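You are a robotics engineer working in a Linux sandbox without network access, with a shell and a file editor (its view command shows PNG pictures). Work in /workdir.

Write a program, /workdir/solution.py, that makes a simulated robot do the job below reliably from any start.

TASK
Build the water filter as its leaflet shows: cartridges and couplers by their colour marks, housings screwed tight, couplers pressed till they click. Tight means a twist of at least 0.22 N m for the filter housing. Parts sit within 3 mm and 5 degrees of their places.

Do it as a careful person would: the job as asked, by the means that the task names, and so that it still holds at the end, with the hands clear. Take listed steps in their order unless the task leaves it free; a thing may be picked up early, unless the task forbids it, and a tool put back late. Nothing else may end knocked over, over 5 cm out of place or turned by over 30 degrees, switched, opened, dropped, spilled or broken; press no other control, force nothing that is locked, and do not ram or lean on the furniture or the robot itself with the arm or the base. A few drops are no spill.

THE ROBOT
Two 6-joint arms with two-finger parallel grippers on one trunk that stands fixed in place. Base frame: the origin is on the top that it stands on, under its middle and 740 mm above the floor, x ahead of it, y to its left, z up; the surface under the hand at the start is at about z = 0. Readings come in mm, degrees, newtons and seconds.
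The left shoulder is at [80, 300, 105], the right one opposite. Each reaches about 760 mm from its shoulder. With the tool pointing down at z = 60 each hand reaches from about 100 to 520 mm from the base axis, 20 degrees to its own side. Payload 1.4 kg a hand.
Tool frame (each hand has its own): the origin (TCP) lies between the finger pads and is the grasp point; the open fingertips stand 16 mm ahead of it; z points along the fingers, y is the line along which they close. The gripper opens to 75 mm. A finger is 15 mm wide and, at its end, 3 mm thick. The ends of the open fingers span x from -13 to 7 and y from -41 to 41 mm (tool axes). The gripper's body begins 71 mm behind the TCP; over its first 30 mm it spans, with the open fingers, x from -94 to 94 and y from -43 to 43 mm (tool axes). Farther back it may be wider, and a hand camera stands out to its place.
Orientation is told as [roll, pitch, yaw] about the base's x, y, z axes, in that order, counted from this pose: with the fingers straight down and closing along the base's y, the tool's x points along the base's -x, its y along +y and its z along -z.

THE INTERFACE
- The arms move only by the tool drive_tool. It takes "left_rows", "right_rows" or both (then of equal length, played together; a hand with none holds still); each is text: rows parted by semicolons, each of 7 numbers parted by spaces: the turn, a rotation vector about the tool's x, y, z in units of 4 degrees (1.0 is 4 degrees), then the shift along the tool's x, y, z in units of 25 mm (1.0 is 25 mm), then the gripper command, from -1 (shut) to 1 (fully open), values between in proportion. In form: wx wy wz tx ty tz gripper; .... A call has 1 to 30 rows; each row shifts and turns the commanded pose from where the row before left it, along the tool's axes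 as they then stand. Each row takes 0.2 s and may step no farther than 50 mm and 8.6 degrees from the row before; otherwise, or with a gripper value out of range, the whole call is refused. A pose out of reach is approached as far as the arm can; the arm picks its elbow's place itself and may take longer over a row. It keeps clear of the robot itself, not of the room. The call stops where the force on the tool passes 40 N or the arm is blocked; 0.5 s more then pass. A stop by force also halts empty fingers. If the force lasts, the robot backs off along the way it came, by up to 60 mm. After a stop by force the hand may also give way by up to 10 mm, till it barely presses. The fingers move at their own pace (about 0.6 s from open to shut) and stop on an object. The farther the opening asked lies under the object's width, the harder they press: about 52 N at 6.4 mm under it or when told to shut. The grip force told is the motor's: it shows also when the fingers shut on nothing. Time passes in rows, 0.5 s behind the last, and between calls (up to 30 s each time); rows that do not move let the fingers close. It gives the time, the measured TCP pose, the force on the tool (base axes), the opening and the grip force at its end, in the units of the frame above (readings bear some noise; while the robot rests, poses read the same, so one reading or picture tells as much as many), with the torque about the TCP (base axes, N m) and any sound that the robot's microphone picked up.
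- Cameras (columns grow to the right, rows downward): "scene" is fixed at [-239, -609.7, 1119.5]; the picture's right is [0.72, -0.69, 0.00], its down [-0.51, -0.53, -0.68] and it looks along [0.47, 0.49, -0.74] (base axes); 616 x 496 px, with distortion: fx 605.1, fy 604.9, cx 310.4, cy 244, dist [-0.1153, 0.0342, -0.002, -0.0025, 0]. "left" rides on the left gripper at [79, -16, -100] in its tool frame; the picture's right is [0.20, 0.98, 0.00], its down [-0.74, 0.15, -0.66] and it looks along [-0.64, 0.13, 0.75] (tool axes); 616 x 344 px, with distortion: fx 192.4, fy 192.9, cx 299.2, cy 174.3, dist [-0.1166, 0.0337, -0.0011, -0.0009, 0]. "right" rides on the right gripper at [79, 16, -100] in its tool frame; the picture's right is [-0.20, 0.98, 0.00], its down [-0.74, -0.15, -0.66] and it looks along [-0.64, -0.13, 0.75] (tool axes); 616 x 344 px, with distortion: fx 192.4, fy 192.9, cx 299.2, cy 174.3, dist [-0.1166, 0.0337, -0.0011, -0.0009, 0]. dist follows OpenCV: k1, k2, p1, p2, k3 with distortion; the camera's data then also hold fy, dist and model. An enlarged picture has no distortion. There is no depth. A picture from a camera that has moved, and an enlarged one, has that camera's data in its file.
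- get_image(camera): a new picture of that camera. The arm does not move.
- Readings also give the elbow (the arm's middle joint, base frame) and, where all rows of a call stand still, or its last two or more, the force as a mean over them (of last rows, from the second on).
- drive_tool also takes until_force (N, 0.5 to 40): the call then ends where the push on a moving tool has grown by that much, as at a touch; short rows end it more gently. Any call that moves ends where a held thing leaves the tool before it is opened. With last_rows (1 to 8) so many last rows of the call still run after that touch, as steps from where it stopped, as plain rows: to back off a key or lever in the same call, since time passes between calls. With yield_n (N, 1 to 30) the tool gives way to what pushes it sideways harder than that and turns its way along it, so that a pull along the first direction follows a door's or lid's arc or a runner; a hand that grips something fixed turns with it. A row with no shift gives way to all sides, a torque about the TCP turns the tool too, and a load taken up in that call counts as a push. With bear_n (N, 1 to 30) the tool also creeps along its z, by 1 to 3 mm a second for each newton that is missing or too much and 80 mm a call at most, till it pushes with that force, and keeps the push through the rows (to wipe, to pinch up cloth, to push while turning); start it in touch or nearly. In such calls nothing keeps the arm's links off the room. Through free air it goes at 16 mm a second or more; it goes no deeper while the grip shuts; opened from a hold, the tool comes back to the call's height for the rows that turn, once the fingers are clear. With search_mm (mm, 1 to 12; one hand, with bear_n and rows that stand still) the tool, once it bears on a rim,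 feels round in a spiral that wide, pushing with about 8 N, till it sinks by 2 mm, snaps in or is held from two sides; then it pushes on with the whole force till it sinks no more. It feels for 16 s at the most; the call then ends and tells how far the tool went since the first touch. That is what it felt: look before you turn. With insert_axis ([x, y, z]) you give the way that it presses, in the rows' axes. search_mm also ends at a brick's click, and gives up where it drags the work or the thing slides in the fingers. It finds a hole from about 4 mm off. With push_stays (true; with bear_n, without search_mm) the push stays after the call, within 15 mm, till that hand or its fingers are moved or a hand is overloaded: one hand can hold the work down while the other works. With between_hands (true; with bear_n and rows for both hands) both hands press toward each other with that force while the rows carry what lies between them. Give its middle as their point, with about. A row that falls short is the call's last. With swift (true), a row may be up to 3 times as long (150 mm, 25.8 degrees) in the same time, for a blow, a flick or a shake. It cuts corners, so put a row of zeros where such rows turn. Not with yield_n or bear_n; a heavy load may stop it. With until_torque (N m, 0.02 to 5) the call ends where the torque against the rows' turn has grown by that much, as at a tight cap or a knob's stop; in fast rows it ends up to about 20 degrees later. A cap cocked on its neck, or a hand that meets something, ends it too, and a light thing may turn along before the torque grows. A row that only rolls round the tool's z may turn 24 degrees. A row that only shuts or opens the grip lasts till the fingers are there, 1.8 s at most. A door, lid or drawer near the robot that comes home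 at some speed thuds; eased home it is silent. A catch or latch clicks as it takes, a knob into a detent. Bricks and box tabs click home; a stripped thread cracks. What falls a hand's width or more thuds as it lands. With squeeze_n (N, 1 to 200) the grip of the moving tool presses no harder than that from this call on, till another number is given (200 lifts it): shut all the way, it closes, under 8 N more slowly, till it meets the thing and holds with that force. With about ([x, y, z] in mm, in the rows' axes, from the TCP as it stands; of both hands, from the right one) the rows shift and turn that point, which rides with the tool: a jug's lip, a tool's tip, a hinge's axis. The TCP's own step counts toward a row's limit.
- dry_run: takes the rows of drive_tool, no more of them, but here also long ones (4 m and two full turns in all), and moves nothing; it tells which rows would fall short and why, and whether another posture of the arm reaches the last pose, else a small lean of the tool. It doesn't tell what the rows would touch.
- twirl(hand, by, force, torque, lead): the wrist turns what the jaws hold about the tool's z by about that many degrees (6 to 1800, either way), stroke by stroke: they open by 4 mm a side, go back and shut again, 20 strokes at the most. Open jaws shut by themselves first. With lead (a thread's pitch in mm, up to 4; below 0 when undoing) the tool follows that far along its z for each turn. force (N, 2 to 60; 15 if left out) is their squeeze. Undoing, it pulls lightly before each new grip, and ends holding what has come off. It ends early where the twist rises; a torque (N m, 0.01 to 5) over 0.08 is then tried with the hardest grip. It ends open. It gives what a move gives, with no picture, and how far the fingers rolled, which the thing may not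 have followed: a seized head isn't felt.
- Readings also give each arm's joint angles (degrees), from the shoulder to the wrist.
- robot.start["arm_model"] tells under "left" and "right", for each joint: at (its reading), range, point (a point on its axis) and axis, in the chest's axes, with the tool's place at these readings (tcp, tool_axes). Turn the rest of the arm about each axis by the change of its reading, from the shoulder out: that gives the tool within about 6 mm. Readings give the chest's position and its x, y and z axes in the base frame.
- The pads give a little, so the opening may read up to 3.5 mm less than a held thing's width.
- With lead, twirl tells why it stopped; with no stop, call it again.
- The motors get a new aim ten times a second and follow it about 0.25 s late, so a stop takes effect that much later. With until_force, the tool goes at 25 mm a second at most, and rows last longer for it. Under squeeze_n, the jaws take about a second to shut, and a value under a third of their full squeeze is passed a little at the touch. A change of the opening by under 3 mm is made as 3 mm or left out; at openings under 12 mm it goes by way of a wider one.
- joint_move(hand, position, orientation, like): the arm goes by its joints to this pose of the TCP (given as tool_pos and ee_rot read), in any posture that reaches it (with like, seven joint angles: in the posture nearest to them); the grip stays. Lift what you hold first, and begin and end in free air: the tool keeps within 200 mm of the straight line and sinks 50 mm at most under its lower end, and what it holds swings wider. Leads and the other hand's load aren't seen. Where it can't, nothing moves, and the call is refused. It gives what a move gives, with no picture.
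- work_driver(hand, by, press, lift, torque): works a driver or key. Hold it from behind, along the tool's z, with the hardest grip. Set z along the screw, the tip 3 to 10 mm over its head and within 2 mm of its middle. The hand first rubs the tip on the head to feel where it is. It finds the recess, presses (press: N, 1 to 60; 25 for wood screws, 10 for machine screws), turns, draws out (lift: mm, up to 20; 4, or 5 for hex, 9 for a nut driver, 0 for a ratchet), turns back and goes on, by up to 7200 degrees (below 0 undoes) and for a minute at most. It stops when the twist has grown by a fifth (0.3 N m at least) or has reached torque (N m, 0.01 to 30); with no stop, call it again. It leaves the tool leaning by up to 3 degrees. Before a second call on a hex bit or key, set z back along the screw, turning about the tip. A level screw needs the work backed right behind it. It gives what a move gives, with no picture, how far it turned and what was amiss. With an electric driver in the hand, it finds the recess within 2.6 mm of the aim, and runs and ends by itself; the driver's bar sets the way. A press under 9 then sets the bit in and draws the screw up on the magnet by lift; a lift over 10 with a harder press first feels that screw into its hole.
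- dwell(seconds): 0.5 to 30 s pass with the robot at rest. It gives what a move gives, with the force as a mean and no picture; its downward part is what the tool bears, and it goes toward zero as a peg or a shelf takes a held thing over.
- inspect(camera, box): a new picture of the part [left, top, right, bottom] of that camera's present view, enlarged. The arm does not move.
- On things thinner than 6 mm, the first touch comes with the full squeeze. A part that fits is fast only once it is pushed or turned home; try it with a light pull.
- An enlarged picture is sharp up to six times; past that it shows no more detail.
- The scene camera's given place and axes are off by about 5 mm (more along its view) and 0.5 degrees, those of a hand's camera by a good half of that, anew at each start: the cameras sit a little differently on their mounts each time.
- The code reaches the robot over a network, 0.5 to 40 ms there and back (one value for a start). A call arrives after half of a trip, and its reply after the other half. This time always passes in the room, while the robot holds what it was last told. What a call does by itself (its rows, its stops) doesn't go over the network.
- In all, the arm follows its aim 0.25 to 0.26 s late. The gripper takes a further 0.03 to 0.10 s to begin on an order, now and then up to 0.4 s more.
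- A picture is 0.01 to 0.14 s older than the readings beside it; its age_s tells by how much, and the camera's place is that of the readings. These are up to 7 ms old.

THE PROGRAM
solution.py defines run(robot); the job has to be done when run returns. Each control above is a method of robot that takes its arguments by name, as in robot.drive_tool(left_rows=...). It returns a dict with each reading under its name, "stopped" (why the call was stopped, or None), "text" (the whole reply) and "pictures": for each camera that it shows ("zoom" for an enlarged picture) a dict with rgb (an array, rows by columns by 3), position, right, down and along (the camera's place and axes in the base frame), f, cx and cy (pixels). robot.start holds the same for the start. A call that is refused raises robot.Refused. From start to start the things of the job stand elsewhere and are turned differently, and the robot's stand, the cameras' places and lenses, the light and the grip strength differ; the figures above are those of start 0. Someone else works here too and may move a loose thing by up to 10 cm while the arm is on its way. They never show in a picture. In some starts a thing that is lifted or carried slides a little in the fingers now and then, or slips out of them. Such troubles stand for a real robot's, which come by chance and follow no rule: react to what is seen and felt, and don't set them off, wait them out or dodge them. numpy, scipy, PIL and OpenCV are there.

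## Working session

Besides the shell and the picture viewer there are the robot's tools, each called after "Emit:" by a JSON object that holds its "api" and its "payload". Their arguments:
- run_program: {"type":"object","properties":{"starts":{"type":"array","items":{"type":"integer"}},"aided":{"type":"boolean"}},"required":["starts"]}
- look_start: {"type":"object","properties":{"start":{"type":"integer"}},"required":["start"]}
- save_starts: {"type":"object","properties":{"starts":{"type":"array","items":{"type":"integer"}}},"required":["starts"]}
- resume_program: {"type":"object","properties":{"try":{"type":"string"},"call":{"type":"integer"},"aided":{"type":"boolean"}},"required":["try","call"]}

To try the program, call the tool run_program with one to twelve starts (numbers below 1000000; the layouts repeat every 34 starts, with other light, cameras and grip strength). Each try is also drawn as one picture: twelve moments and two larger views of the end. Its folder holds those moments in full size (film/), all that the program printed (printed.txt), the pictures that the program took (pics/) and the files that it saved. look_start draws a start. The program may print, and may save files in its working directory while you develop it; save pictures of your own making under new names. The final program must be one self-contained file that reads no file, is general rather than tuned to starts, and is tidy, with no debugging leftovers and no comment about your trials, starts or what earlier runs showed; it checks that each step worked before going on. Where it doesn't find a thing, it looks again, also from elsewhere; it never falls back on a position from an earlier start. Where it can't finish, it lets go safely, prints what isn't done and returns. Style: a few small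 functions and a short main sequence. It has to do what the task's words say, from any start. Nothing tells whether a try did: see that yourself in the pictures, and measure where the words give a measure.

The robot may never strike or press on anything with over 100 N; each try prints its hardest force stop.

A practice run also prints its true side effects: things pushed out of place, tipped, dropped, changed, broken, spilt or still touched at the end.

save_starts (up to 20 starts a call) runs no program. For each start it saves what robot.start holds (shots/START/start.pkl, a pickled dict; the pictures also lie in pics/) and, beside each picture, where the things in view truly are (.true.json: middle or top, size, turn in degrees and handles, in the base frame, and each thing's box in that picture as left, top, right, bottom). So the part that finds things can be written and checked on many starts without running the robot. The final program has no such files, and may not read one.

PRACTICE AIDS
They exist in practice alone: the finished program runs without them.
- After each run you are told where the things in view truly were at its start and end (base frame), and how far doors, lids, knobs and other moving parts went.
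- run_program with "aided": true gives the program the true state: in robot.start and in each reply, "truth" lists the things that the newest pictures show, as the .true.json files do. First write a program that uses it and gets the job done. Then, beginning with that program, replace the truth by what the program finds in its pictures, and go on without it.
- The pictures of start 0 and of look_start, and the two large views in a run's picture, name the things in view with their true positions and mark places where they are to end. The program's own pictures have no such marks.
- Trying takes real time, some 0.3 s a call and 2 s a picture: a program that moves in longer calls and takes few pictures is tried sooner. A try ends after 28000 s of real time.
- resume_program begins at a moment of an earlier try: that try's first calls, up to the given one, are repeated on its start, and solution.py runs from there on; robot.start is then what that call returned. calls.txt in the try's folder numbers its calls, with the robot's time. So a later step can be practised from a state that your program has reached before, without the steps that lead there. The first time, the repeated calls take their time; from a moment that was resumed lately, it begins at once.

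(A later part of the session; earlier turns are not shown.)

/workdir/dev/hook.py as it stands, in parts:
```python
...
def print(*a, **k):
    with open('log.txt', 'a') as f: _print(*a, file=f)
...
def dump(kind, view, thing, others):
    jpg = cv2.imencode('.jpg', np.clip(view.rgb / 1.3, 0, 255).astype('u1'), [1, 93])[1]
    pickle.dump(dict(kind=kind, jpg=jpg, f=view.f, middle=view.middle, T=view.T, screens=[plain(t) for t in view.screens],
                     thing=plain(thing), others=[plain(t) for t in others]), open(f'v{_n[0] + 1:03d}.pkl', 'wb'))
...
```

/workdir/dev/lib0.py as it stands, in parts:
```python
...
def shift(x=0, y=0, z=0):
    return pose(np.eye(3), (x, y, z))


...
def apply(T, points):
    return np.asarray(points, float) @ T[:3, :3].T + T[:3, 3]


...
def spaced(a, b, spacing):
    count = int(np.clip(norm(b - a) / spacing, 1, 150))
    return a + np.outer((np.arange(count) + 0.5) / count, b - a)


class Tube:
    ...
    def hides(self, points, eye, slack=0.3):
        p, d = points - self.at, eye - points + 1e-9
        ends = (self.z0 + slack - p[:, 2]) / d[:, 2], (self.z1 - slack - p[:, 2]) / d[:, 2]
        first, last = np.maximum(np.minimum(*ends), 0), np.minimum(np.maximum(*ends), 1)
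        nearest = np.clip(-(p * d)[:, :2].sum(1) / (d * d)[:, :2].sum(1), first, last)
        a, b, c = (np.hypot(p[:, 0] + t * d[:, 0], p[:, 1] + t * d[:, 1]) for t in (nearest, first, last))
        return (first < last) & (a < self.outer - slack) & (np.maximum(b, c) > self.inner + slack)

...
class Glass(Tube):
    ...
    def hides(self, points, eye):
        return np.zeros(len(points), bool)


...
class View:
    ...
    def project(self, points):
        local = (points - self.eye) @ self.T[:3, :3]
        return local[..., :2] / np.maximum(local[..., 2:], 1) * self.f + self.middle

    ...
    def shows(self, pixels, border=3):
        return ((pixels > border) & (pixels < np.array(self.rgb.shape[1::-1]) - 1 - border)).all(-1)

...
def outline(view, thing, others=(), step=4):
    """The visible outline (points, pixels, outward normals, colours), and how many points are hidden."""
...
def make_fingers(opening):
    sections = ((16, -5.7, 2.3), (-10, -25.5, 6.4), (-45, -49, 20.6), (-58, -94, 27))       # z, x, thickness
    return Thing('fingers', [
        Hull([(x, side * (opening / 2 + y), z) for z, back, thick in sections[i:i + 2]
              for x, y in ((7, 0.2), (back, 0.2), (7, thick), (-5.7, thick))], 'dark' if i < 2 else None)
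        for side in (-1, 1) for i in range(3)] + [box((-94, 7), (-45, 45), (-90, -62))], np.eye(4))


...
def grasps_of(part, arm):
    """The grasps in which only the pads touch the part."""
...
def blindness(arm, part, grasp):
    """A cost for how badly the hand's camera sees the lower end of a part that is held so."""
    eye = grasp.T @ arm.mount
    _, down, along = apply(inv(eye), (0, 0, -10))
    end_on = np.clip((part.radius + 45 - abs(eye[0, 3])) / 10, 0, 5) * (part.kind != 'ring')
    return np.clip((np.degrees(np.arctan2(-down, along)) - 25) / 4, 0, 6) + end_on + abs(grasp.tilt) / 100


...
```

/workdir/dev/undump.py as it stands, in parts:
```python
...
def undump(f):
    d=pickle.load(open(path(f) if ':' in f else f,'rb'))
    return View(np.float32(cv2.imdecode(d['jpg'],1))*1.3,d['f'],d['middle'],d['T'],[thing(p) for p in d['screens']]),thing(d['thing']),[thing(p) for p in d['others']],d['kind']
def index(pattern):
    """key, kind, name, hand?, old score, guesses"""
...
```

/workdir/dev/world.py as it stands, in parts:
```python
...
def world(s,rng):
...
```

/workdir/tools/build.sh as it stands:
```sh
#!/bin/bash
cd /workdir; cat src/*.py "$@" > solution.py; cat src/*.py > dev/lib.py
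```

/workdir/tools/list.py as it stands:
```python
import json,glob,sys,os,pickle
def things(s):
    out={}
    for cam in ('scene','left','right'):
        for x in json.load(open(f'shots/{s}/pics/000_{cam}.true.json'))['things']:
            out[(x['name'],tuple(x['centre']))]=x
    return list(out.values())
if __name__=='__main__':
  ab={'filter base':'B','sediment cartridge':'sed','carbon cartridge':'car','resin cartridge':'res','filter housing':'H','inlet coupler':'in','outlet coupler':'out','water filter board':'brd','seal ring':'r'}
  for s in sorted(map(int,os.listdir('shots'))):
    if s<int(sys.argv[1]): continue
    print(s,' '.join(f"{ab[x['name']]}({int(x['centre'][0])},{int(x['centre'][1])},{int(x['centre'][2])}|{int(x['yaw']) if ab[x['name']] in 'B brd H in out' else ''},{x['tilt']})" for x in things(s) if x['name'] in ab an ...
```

View /workdir/pics/a.jpg

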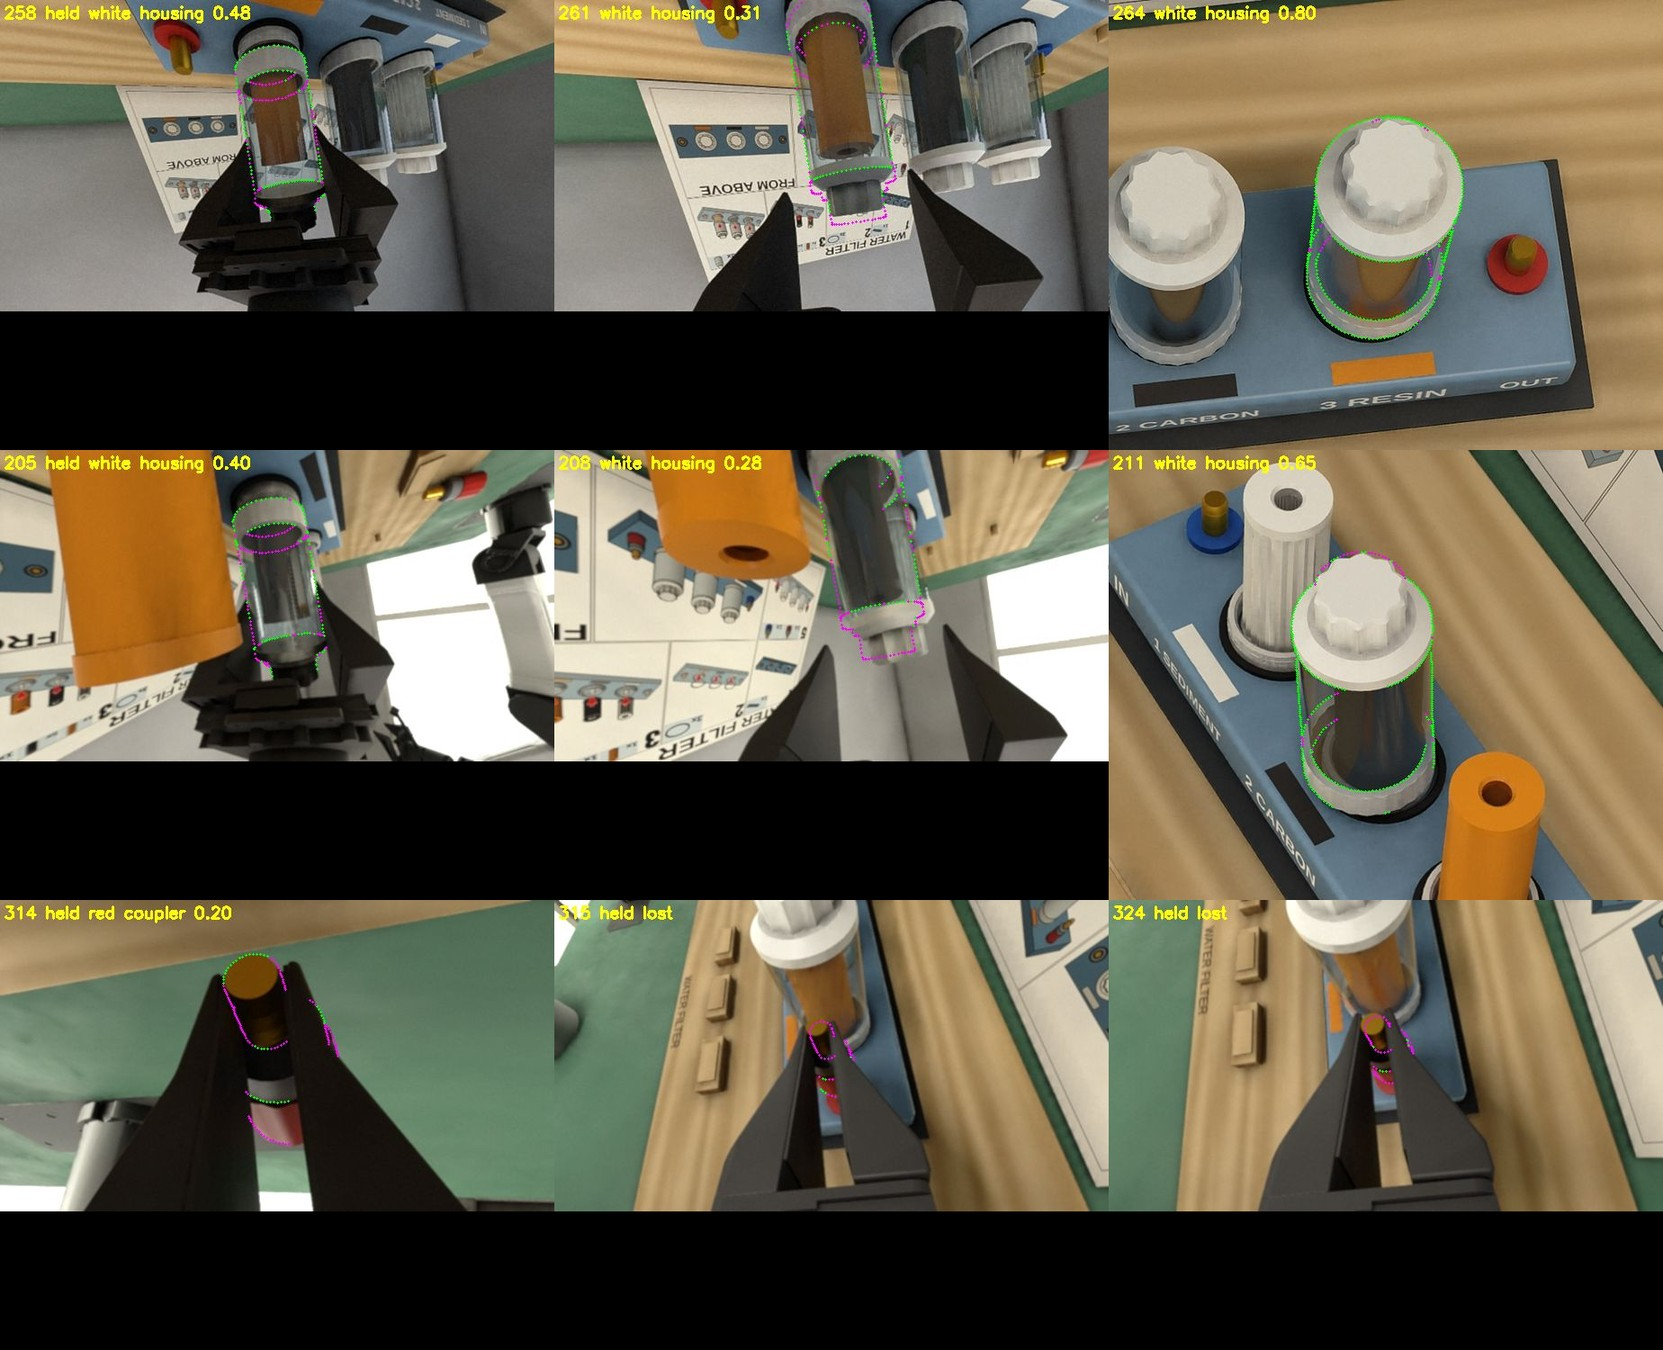

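```bash
cd /workdir; tools/build.sh dev/hook.py; cat > dev/ev4.py <<'E'
from undump import *
I=index('044_*'); pickle.dump(I,open('/workdir/dev/i44.pkl','wb'))
rim=np.vstack([spaced(np.array(a,float),np.array(b,float),12) for a,b in (((-168,-48,0),(168,-48,0)),((168,-48,0),(168,48,0)),((168,48,0),(-168,48,0)),((-168,48,0),(-168,-48,0)))])
rows=[]
for k,kind,name,hand,s,g in I:
    if kind=='base':
        v,t,o,_=undump(k)
        held=[x for x in v.screens if x.name!='fingers']
        if not held: continue
        P=apply(t.T,rim); seen=v.shows(v.project(P))&((P-v.eye)@v.T[:3,2]>20)
        for x in v.screens: seen&=~x.hides(P,v.eye)
        near=norm((P-held[0].T[:3,3])[:,:2],axis=1)<130
        rows.append((held[0].name.split()[1],seen.sum(),(seen&near).sum(),near.sum(),s,k))
for kind in ('ring','cartridge','housing','coupler'):
    R=sorted([r for r in rows if r[0]==kind],key=lambda r:r[2]/r[3])
    print(kind,len(R),' '.join(f'{r[1]}/{r[2]}/{r[3]}:{r[4]:.2f}' for r in R[::max(1,len(R)//16)]))
print('held')
rows=[]
for k,kind,name,hand,s,g in I:
    if kind=='held':
        v,t,o,_=undump(k)
        p,_,_,c,h=outline(v,t,v.screens)
        rows.append((name.split()[1],len(p)/(len(p)+h),s,k))
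for kind in ('ring','cartridge','housing','coupler'):
    R=sorted([r for r in rows if r[0]==kind],key=lambda r:r[1])
    print(kind,len(R),' '.join(f'{r[1]:.2f}:{r[2]:.2f}' for r in R[::max(1,len(R)//20)]))
E
cd dev; time python3 ev4.py; cat why.py | head -40; cat world.py
```

```text
ring 53 26/26/42:0.62 27/27/42:0.62 27/27/42:0.59 27/27/42:0.64 39/26/40:0.52 28/28/42:0.65 28/28/42:0.64 27/27/40:0.63 29/27/40:0.62 38/27/40:0.45 29/29/42:0.50 45/29/42:0.57 30/28/40:0.67 35/30/42:0.63 34/30/42:0.69 47/32/42:0.57 35/31/40:0.54 35/35/42:0.47
cartridge 60 22/22/42:0.53 24/24/42:0.51 25/25/42:0.51 26/26/43:0.53 26/26/42:0.53 50/26/40:0.56 46/26/40:0.60 58/28/42:0.61 48/27/40:0.63 48/27/40:0.62 48/27/40:0.61 51/28/40:0.48 53/29/40:0.51 54/30/40:0.48 62/32/42:0.52 62/32/42:0.62 63/33/42:0.63 63/33/42:0.58 67/37/42:0.55 67/37/42:0.58
housing 96 0/0/42:0.34 36/6/42:0.50 8/7/42:0.31 24/9/42:0.46 35/9/42:0.42 11/11/42:0.00 42/12/42:0.44 42/13/42:0.43 15/15/42:0.00 44/15/40:0.56 46/17/40:0.53 35/19/40:0.51 38/22/40:0.56 46/26/40:0.47 58/28/42:0.44 46/27/40:0.45
coupler 34 23/16/32:0.52 29/22/32:0.60 30/23/32:0.46 41/24/32:0.45 61/23/30:0.53 34/26/32:0.56 64/26/32:0.58 64/27/32:0.49 36/28/32:0.47 38/29/32:0.42 38/29/32:0.50 38/29/32:0.50 38/29/32:0.46 39/30/32:0.49 48/31/32:0.46 50/32/32:0.45 51/32/32:0.48
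held
ring 71 0.72:0.58 0.73:0.62 0.74:0.63 0.74:0.61 0.75:0.58 0.75:0.65 0.75:0.65 0.75:0.68 0.75:0.69 0.75:0.73 0.76:0.71 0.76:0.69 0.76:0.60 0.76:0.63 0.76:0.74 0.77:0.68 0.78:0.66 0.84:0.44 0.85:0.61 0.86:0.60 0.86:0.63 0.87:0.73 0.87:0.60 0.88:0.60
cartridge 78 0.60:0.46 0.61:0.52 0.63:0.44 0.65:0.43 0.75:0.57 0.76:0.59 0.77:0.56 0.79:0.52 0.80:0.56 0.81:0.49 0.81:0.58 0.81:0.60 0.82:0.62 0.82:0.48 0.83:0.62 0.83:0.62 0.85:0.58 0.87:0.57 0.88:0.72 0.89:0.55 0.92:0.48 0.93:0.48 0.94:0.55 0.95:0.50 0.96:0.56 0.96:0.73
housing 137 0.73:0.60 0.80:0.41 0.81:0.47 0.85:0.43 0.86:0.40 0.86:0.42 0.87:0.46 0.88:0.47 0.88:0.41 0.88:0.45 0.95:0.42 0.98:0.52 0.98:0.61 0.99:0.63 0.99:0.61 1.00:0.54 1.00:0.52 1.00:0.57 1.00:0.56 1.00:0.50 1.00:0.52 1.00:0.55 1.00:0.59
coupler 55 0.45:0.00 0.48:0.27 0.50:0.24 0.54:0.25 0.55:0.21 0.77:0.41 0.89:0.59 0.90:0.53 0.90:0.62 0.91:0.48 0.91:0.49 0.91:0.47 0.92:0.46 0.92:0.46 0.92:0.49 0.92:0.46 0.92:0.48 0.92:0.45 0.92:0.57 0.93:0.48 0.93:0.46 0.93:0.46 0.94:0.53 0.95:0.55 0.97:0.45 0.97:0.41 0.97:0.50 0.98:0.35
from world import *
import world as W
def why(s,seed=0):
    rng=np.random.default_rng(s+100*seed); b=world(s,rng)
    for name,x in steps(b):
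        parts=[p for p in b.parts if p.name==name and p.seat is None]; kind=parts[0].kind; seat=b.base.T@shift(x,0,LET_GO[kind])
        if kind=='ring': p=parts[0]
        else:
          for k in range(4):
            try: m=cheapest([plan(b,p,seat,0) for p in parts],'')
            except Trouble:
                p=parts[0]; G=grasps_of(p,b.arms[0]); fl=[np.eye(4),shift(z=p.length)@turn(y=180)][:1+(kind=='cartridge')]
                S=np.vstack([p.T@f@SPINS for f in fl]); print(s,name,'at',p.centre.round(),'axis',p.T[:3,2].round(2),'seat',seat[:3,3].round(),'leaflet x',b.leaflet.T[0,3].round())
                for a in b.arms:
                    pk=rate(b,a,p,G,S).min(0); pt=rate(b,a,p,G,seat@SPINS,True).min(0); t=(S[:,None]@np.array([g.T for g in G])); r=(leeway(a.solve(t))>3)&(t[...,2,2]<.1)&(abs(t[...,2,1])<.55)
                    f=lambda c:' '.join(f'{g.T[2,3]:.0f}/{g.tilt}' for g,v in zip(G,c) if v)
                    print('  ',a.name,'reach:',f(r.any(0))[:80],'| pick:',f(np.isfinite(pk))[:80],'| put:',f(np.isfinite(pt))[:80])
                break
            p=m.part; c=rate(b,m.arm,p,[m.grasp],m.ends,m.seating)[:,0]; p.T=m.ends[c.argmin()]
            if m.seating: break
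        p.seat=shift(x,0,REST[kind]); p.T=b.base.T@p.seat
for s in map(int,sys.argv[1:]): why(s)
from undump import *
import time
from list import things
NAMES={'seal ring':[0,1,2],'sediment cartridge':[3],'carbon cartridge':[4],'resin cartridge':[5],'filter housing':[6,7,8],'inlet coupler':[9],'outlet coupler':[10]}
class R: pass
def world(s,rng):
    os.chdir('/workdir')
    r=R(); r.start=pickle.load(open(f'/workdir/shots/{s}/start.pkl','rb')); b=Bench(r); free={k:list(v) for k,v in NAMES.items()}
    T=things(s)
    for t in T:
        F=shift(*t['centre'][:2])@turn(z=t['yaw'])
        if t['name']=='filter base': b.base.T=raised(F,BASE_TOP)
        if t['name']=='water filter board': b.board.T=b.fittings.T=F
        if t['name']=='water filter leaflet': b.leaflet.T=F@shift(0,-96)
    for p,x in zip(b.parts,RESTS): p.T=b.board.T@shift(x,-105,21)
    for t in T:
        if t['name'] in free and t['name']!='seal ring':
            p=b.parts[free[t['name']].pop(0)]; x,y,z=t['centre']
            if t['tilt']<10: p.T=standing(p,x,y,z-p.length/2).T; continue
            for k in range(200):
                p.T=lying(p,x,y,z-p.radius,rng.uniform(0,360)).T
                ax=apply(p.T,np.linspace((0,0,10),(0,0,p.length-10),6))
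                if min(o.distance(ax).min() for o in b.things(p,b.board,b.fittings))>p.radius: break
    for p in b.parts:
        if p.T is None: p.T=(standing(p,250,b.board.centre[1]+300,9) if p.kind=='cartridge' else lying(p,190,b.board.centre[1]+(170 if p.colour=='red' else -170),0,rng.uniform(0,360))).T
        p.lost=False
    for a in b.arms: a.q=a.aim=PARKS[0]; a.T=a.pose(a.q); a.parked=True
    b.marks=np.array([[0,1,0],[1,0,0],[0,0,1.]])
    return b
def whole(s,seed=0):
    rng=np.random.default_rng(s+100*seed); b=world(s,rng); out=[]; t0=time.time()
    for name,x in steps(b):
        parts=[p for p in b.parts if p.name==name and p.seat is None]; kind=parts[0].kind; txt=kind[:3]+':'
        for k in range(4):
            try: m=cheapest([plan(b,p,b.base.T@shift(x,0,LET_GO[kind]),0) for p in parts],'')
            except Trouble: txt+='FAIL '; p=parts[0]; break
            p=m.part; c=rate(b,m.arm,p,[m.grasp],m.ends,m.seating)[:,0]; p.T=m.ends[c.argmin()]
            txt+=f"{m.arm.name[0]}{m.grasp.T[2,3]:.0f}/{m.grasp.tilt}({m.cost:.0f}){'' if m.seating else 'U' if p.upright else 'L'} "
            if m.seating: break
        p.seat=shift(x,0,REST[kind]); p.T=b.base.T@p.seat
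        try:
            if kind=='housing': a,g,_,span=plan_strokes(b,p); txt+=f'S{a.name[0]}{g.tilt}/{span} '
            if kind=='coupler': a,g,_=plan_press(b,p); txt+=f'P{a.name[0]}{g.tilt} '
        except Trouble: txt+='NOFIX '
        out.append(txt)
    print(s,f'{time.time()-t0:.0f}s',''.join(out),flush=True)
if __name__=='__main__':
    for s in map(int,sys.argv[1:]): whole(s)
real	0m3.951s
user	0m3.249s
sys	0m0.342s
```

```bash
cd /workdir/dev; cat > /tmp/t1.py <<'E'
from world import *
b=world(0,np.random.default_rng(0)); a=b.arms[0]
for p in (b.parts[0],b.parts[3],b.parts[6],b.parts[9]):
    G=grasps_of(p,a); print(p.name)
    for h in sorted({(round((g.T@shift(-1,0,0))[1,3]),g.width,g.cost) for g in G}):
        print('  ',h,' '.join(f'{g.tilt}:{make_fingers(g.width).hides(apply(inv(g.T),p.points),a.mount[:3,3]).mean():.2f}/{blindness(a,p,g):.0f}' for g in G if (round((g.T@shift(-1,0,0))[1,3]),g.width,g.cost)==h))
E
cp /tmp/t1.py t1.py; python3 t1.py; sed -i 's/^for s in map(int,sys.argv\[1:\]): why(s)/for a in sys.argv[1:]: why(*map(int,a.split(",")))/' why.py; python3 why.py 7,1 7,2 13,1; cd ..; python3 tools/list.py 7
```

```text
black ring
   (-27, 4, 0) -20:0.25/0 -10:0.25/0 0:0.25/0 10:0.21/0 20:0.17/0 30:0.17/0 40:0.17/0
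   (-27, 4, 1.5) -20:0.25/0 -10:0.25/0 0:0.25/0 10:0.21/0 20:0.17/0 30:0.17/0 40:0.17/0
   (27, 4, 0) -20:0.17/0 -10:0.17/0 0:0.08/0 10:0.08/0 20:0.08/0 30:0.08/0 40:0.08/0
   (27, 4, 1.5) -20:0.17/0 -10:0.12/0 0:0.08/0 10:0.08/0 20:0.08/0 30:0.08/0 40:0.08/0
white cartridge
   (0, 37, 0) -120:0.51/1 -105:0.26/1 -90:0.04/1 -80:0.03/1 -70:0.03/1 -60:0.03/2 -50:0.03/4 -40:0.03/5 -30:0.06/5 -20:0.06/3 -10:0.03/0 0:0.03/0 10:0.03/0 20:0.06/0 30:0.06/1 40:0.06/2 50:0.06/3 60:0.06/4 70:0.06/5 80:0.06/6 90:0.06/6 105:0.03/6 120:0.03/6 140:0.03/6
   (0, 37, 0.3) -140:0.24/1 -120:0.06/1 -105:0.00/1 -90:0.00/1 -80:0.00/1 -70:0.00/1 -60:0.00/2 -50:0.00/4 -40:0.00/5 -30:0.00/5 -20:0.00/3 -10:0.06/0 0:0.06/0 10:0.06/0 20:0.06/0 30:0.06/0 40:0.06/1 50:0.06/2 60:0.00/2 70:0.00/3 80:0.00/3 90:0.00/3 105:0.00/2 120:0.00/3 140:0.00/6
white housing
   (0, 37, 0.6) -60:0.27/3 -50:0.24/5 -40:0.22/5 -30:0.15/5 -20:0.13/4 -10:0.10/1 0:0.09/0 10:0.07/1 70:0.00/7 80:0.00/7 90:0.00/7 105:0.02/7
   (0, 57, 0) -120:0.25/1 -105:0.14/1 -90:0.09/1 -80:0.01/1 -70:0.00/1 -60:0.00/3 -50:0.00/5 -40:0.00/5 -30:0.00/5 -20:0.00/4 -10:0.00/1 0:0.00/0 10:0.00/0 20:0.00/1 30:0.00/2 40:0.00/3 50:0.00/4 60:0.00/5 70:0.00/6 80:0.00/7 90:0.00/7 105:0.00/7 120:0.00/9 140:0.00/6
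   (0, 57, 0.2) -140:0.15/1 -120:0.11/1 -105:0.06/1 -90:0.01/1 -80:0.00/1 -70:0.00/1 -60:0.00/3 -50:0.00/5 -40:0.00/5 -30:0.00/5 -20:0.01/4 -10:0.04/1 0:0.06/0 10:0.07/0 20:0.10/0 30:0.10/1 40:0.10/1 50:0.06/2 60:0.04/3 70:0.03/3 80:0.00/4 90:0.00/4 105:0.00/3 120:0.00/4 140:0.00/6
   (0, 57, 3) -140:0.00/1 -120:0.00/1 -105:0.00/1 -90:0.00/1 -80:0.00/1 -70:0.00/1 -60:0.00/3 -50:0.00/5 -40:0.00/5 -30:0.00/5 60:0.57/1 70:0.42/1 80:0.26/1 90:0.07/1 105:0.00/1 120:0.00/4 140:0.00/6
blue coupler
   (0, 11, 0) -90:0.50/1 -80:0.49/1 -70:0.44/1 -60:0.39/1 -50:0.36/3 -40:0.32/5 -30:0.24/5 -20:0.19/2 -10:0.15/0 0:0.14/0 10:0.10/0 20:0.06/0 30:0.06/0 40:0.06/0 50:0.04/1 60:0.04/1 70:0.04/1 80:0.04/1 90:0.04/1 105:0.04/1 120:0.04/1
   (0, 25, 0.3) -140:0.01/1 -120:0.01/1 -105:0.01/1 -90:0.01/1 -80:0.01/1 -70:0.01/1 -60:0.01/1 -50:0.01/3 -40:0.01/5 -30:0.01/4 -20:0.00/2 -10:0.00/0 0:0.00/0 10:0.00/0 20:0.00/0 30:0.00/0 40:0.00/0 50:0.00/0 60:0.01/1 70:0.01/1 80:0.01/1 90:0.01/1 105:0.01/1 120:0.01/2 140:0.00/6
7 black cartridge at [607. 297.  18.] axis [-0.6 -0.8  0. ] seat [404.  10.  40.] leaflet x 553.0
   left reach: 82/-105 83/-90 84/-80 84/-70 84/-60 85/-50 85/-40 85/-30 85/-20 85/-10 85/0 84/3 | pick:  | put: 84/-70 84/-60 85/-50 85/-40 85/-30 85/-20 84/20 84/30 84/40 83/50 83/60 82/70 82
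   right reach:  | pick:  | put: 84/-70 84/-60 85/-50 85/-40 85/-30 84/20 84/30 84/40 83/50 83/60 82/70 82/80 81/
7 black cartridge at [607. 297.  18.] axis [-0.16  0.99  0.  ] seat [404.  10.  40.] leaflet x 553.0
   left reach: 81/-120 82/-105 83/-90 84/-80 84/-70 84/-60 85/-50 85/-40 85/-30 84/30 84/40 83/ | pick:  | put: 84/-70 84/-60 85/-50 85/-40 85/-30 85/-20 84/20 84/30 84/40 83/50 83/60 82/70 82
   right reach:  | pick:  | put: 84/-70 84/-60 85/-50 85/-40 85/-30 84/20 84/30 84/40 83/50 83/60 82/70 82/80 81/
13 red coupler at [190. 209.  12.] axis [0.61 0.79 0.  ] seat [ 380. -109.   46.] leaflet x 552.0
   left reach: 46/-90 48/-80 49/-70 51/-60 52/-50 54/20 53/30 52/40 51/50 49/60 47/70 46/80 44/ | pick:  | put: 48/-80 49/-70 51/-60 52/-50 51/50 49/60 47/70 19/-60 20/-50 21/-40 18/50 17/60
   right reach: 41/105 39/120 11/105 9/120 7/140 | pick:  | put: 48/-80 49/-70 51/-60 52/-50 53/-40 54/-30 55/-20 55/-10 54/20 53/30 52/40 51/50 
7 B(404,10,38|-90,0) sed(451,287,57|,0) car(607,297,18|,90) res(263,232,57|,0) H(531,-267,37|-48,90) H(466,-369,38|141,90) H(339,-283,38|-55,90) out(274,180,36|-90,0) brd(379,10,12|-90,0)
8 B(388,118,38|-89,0) sed(354,353,57|,0) car(404,507,57|,0) res(200,391,57|,0) H(407,-134,38|88,90) H(372,-246,38|-163,90) H(309,-129,74|-89,0) in(228,-88,22|53,90) out(215,291,22|-170,90) brd(363,117,12|-89,0)
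9 B(373,52,38|-94,0) sed(385,338,57|,0) car(514,390,57|,0) res(280,270,57|,0) H(459,-197,38|-73,90) H(340,-336,38|-166,90) H(326,-235,38|-26,90) in(215,-119,22|-130,90) out(181,248,12|161,90) brd(379,60,12|-90,0)
11 B(460,62,37|-96,2) sed(417,285,57|,0) car(531,324,57|,0) res(246,282,57|,0) H(488,-283,38|-105,90) H(354,-314,38|133,90) H(312,-195,74|-90,0) in(283,-128,21|-169,90) brd(371,50,12|-90,0)
12 B(396,-118,38|96,0) sed(429,154,57|,0) car(521,241,57|,0) res(325,203,57|,0) H(489,-335,74|-90,0) H(393,-372,38|102,90) H(235,-357,37|172,90) in(188,-307,12|-137,90) out(161,106,12|24,90) brd(379,-90,12|-90,0)
13 B(377,39,38|-89,0) sed(357,362,57|,0) car(479,380,57|,0) res(243,322,57|,0) H(406,-200,38|7,90) H(380,-276,74|-89,0) H(294,-206,74|-89,0) in(155,-61,12|104,90) brd(352,39,12|-89,0)
14 B(420,46,37|83,0) sed(416,289,57|,0) car(488,400,57|,0) res(322,303,57|,0) H(469,-198,37|62,89) H(380,-351,38|-144,90) H(481,-281,38|62,90) in(181,-100,12|-146,90) out(307,161,21|-56,90) brd(379,10,12|-90,0)
15 B(404,-25,38|-91,0) sed(363,242,57|,0) car(463,347,57|,0) res(220,214,57|,0) H(438,-237,38|3,90) H(337,-363,38|-164,90) H(299,-274,38|173,90) in(172,-225,12|-172,90) out(274,180,36|-90,0) brd(379,10,12|-90,0)
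16 B(386,-93,38|-92,0) sed(350,150,57|,0) car(497,252,57|,0) res(234,158,57|,0) H(422,-373,38|34,90) H(383,-506,37|-21,105) H(279,-316,38|-1,90) in(208,-249,21|-100,90) out(199,38,21|40,90) brd(361,-92,12|-92,0)
17 B(404,10,38|-90,0) sed(389,265,57|,0) car(411,398,57|,0) res(103,121,48|,0) H(551,-254,36|112,87) H(407,-327,38|127,90) H(301,-280,38|161,90) in(253,-187,21|54,90) out(190,84,12|165,90) brd(379,10,12|-90,0)
18 B(384,111,38|-97,0) sed(339,335,57|,0) car(475,467,57|,0) res(242,330,57|,0) H(458,-149,74|-91,0) H(305,-226,38|154,90) H(288,-146,74|-91,0) in(219,-97,22|41,90) out(157,263,12|-146,90) brd(353,98,12|-91,0)
19 B(404,60,38|-90,0) sed(417,350,57|,0) car(481,443,57|,0) res(265,355,57|,0) H(532,-220,38|-85,90) H(356,-292,38|129,90) H(319,-185,74|-90,0) in(258,-98,22|43,90) out(299,232,22|-1,90) brd(379,60,12|-90,0)
20 B(404,110,38|-90,0) sed(462,346,57|,0) car(487,461,57|,0) res(327,342,57|,0) H(503,-152,38|91,90) H(342,-283,37|-85,89) H(288,-146,38|-121,90) in(224,-69,22|-178,90) out(230,255,22|60,90) brd(379,110,12|-90,0)
21 B(481,121,37|-89,0) sed(389,315,57|,0) car(438,423,57|,0) res(313,214,57|,0) H(575,-217,29|5,90) H(490,-299,38|178,90) H(288,-236,38|154,90) in(257,-155,21|-71,90) out(184,162,13|-151,90) brd(379,60,12|-90,0)
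22 B(408,15,38|-110,0) sed(384,312,57|,0) car(442,376,57|,0) res(231,305,57|,0) H(537,-261,37|-4,89) H(413,-343,38|-177,90) H(307,-286,38|102,90) in(249,-225,22|60,90) out(177,184,11|-161,95) brd(366,-7,12|-91,0)
23 B(420,-52,37|-97,0) sed(353,273,57|,0) car(380,393,57|,0) H(563,-253,33|-10,98) H(443,-318,38|84,90) H(288,-286,38|31,90) in(234,-140,21|90,90) out(205,116,19|117,75) brd(379,10,12|-90,0)
24 B(404,110,38|-90,0) sed(411,339,57|,0) car(531,403,57|,0) res(224,322,57|,0) H(434,-126,38|-91,91) H(362,-223,38|-149,90) H(319,-135,74|-90,0) in(302,-55,22|-156,90) out(257,262,22|109,90) brd(379,110,12|-90,0)
25 B(404,160,38|-90,0) sed(420,416,57|,0) car(437,540,57|,0) res(267,437,57|,0) H(489,-85,74|-90,0) H(344,-176,38|-150,90) H(307,-53,38|23,90) in(182,82,12|175,90) out(174,327,12|-163,90) brd(379,160,12|-90,0)
26 B(390,164,38|-90,0) sed(401,394,57|,0) car(592,520,18|,90) res(322,459,57|,0) H(449,-84,38|69,90) H(362,-189,38|77,90) H(294,-115,38|-43,90) in(162,11,12|-120,90) out(213,383,20|87,93) brd(365,164,12|-90,0)
27 B(417,81,38|70,0) sed(344,362,57|,0) car(459,439,57|,0) res(271,330,57|,0) H(470,-140,74|-91,0) H(455,-252,38|-52,90) H(300,-137,74|-91,0) in(193,-83,22|161,90) out(217,267,22|-47,90) brd(365,107,12|-91,0)
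28 B(385,172,38|-91,0) sed(451,399,57|,0) car(512,548,57|,0) res(236,439,57|,0) H(508,-115,38|96,90) H(400,-167,38|-138,90) H(302,-81,38|147,90) in(227,36,22|81,90) out(215,355,22|178,90) brd(360,172,12|-91,0)
29 B(348,59,38|-90,0) sed(333,314,57|,0) car(449,392,57|,0) res(270,330,57|,0) H(492,-226,37|37,89) H(318,-310,38|10,90) H(263,-186,74|-90,0) in(191,-97,22|-92,90) out(156,194,22|100,90) brd(323,59,12|-90,0)
30 B(404,10,38|-90,0) sed(389,265,57|,0) car(506,292,57|,0) res(214,211,57|,0) H(549,-268,36|-102,87) H(403,-374,38|-99,90) H(332,-261,38|10,90) out(198,139,14|-157,86) brd(379,10,12|-90,0)
31 B(414,-2,38|104,0) sed(341,244,57|,0) car(376,369,57|,0) res(251,267,57|,0) H(471,-245,74|-91,0) H(396,-378,38|-79,90) H(264,-266,38|63,90) in(172,-198,13|115,108) out(172,136,11|148,95) brd(365,1,12|-91,0)
32 B(379,101,38|-87,0) sed(372,332,57|,0) car(471,386,57|,0) res(272,291,57|,0) H(459,-162,38|-90,90) H(449,-278,38|-36,90) H(306,-167,38|114,90) in(178,-139,11|168,96) out(210,257,22|-9,90) brd(354,100,12|-87,0)
33 B(438,223,37|90,0) sed(339,488,57|,0) car(557,506,18|,90) H(473,-102,38|155,90) H(315,-194,38|-145,90) H(269,-85,74|-90,0) in(203,4,22|-150,90) out(187,391,22|132,90) brd(329,160,12|-90,0)
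```

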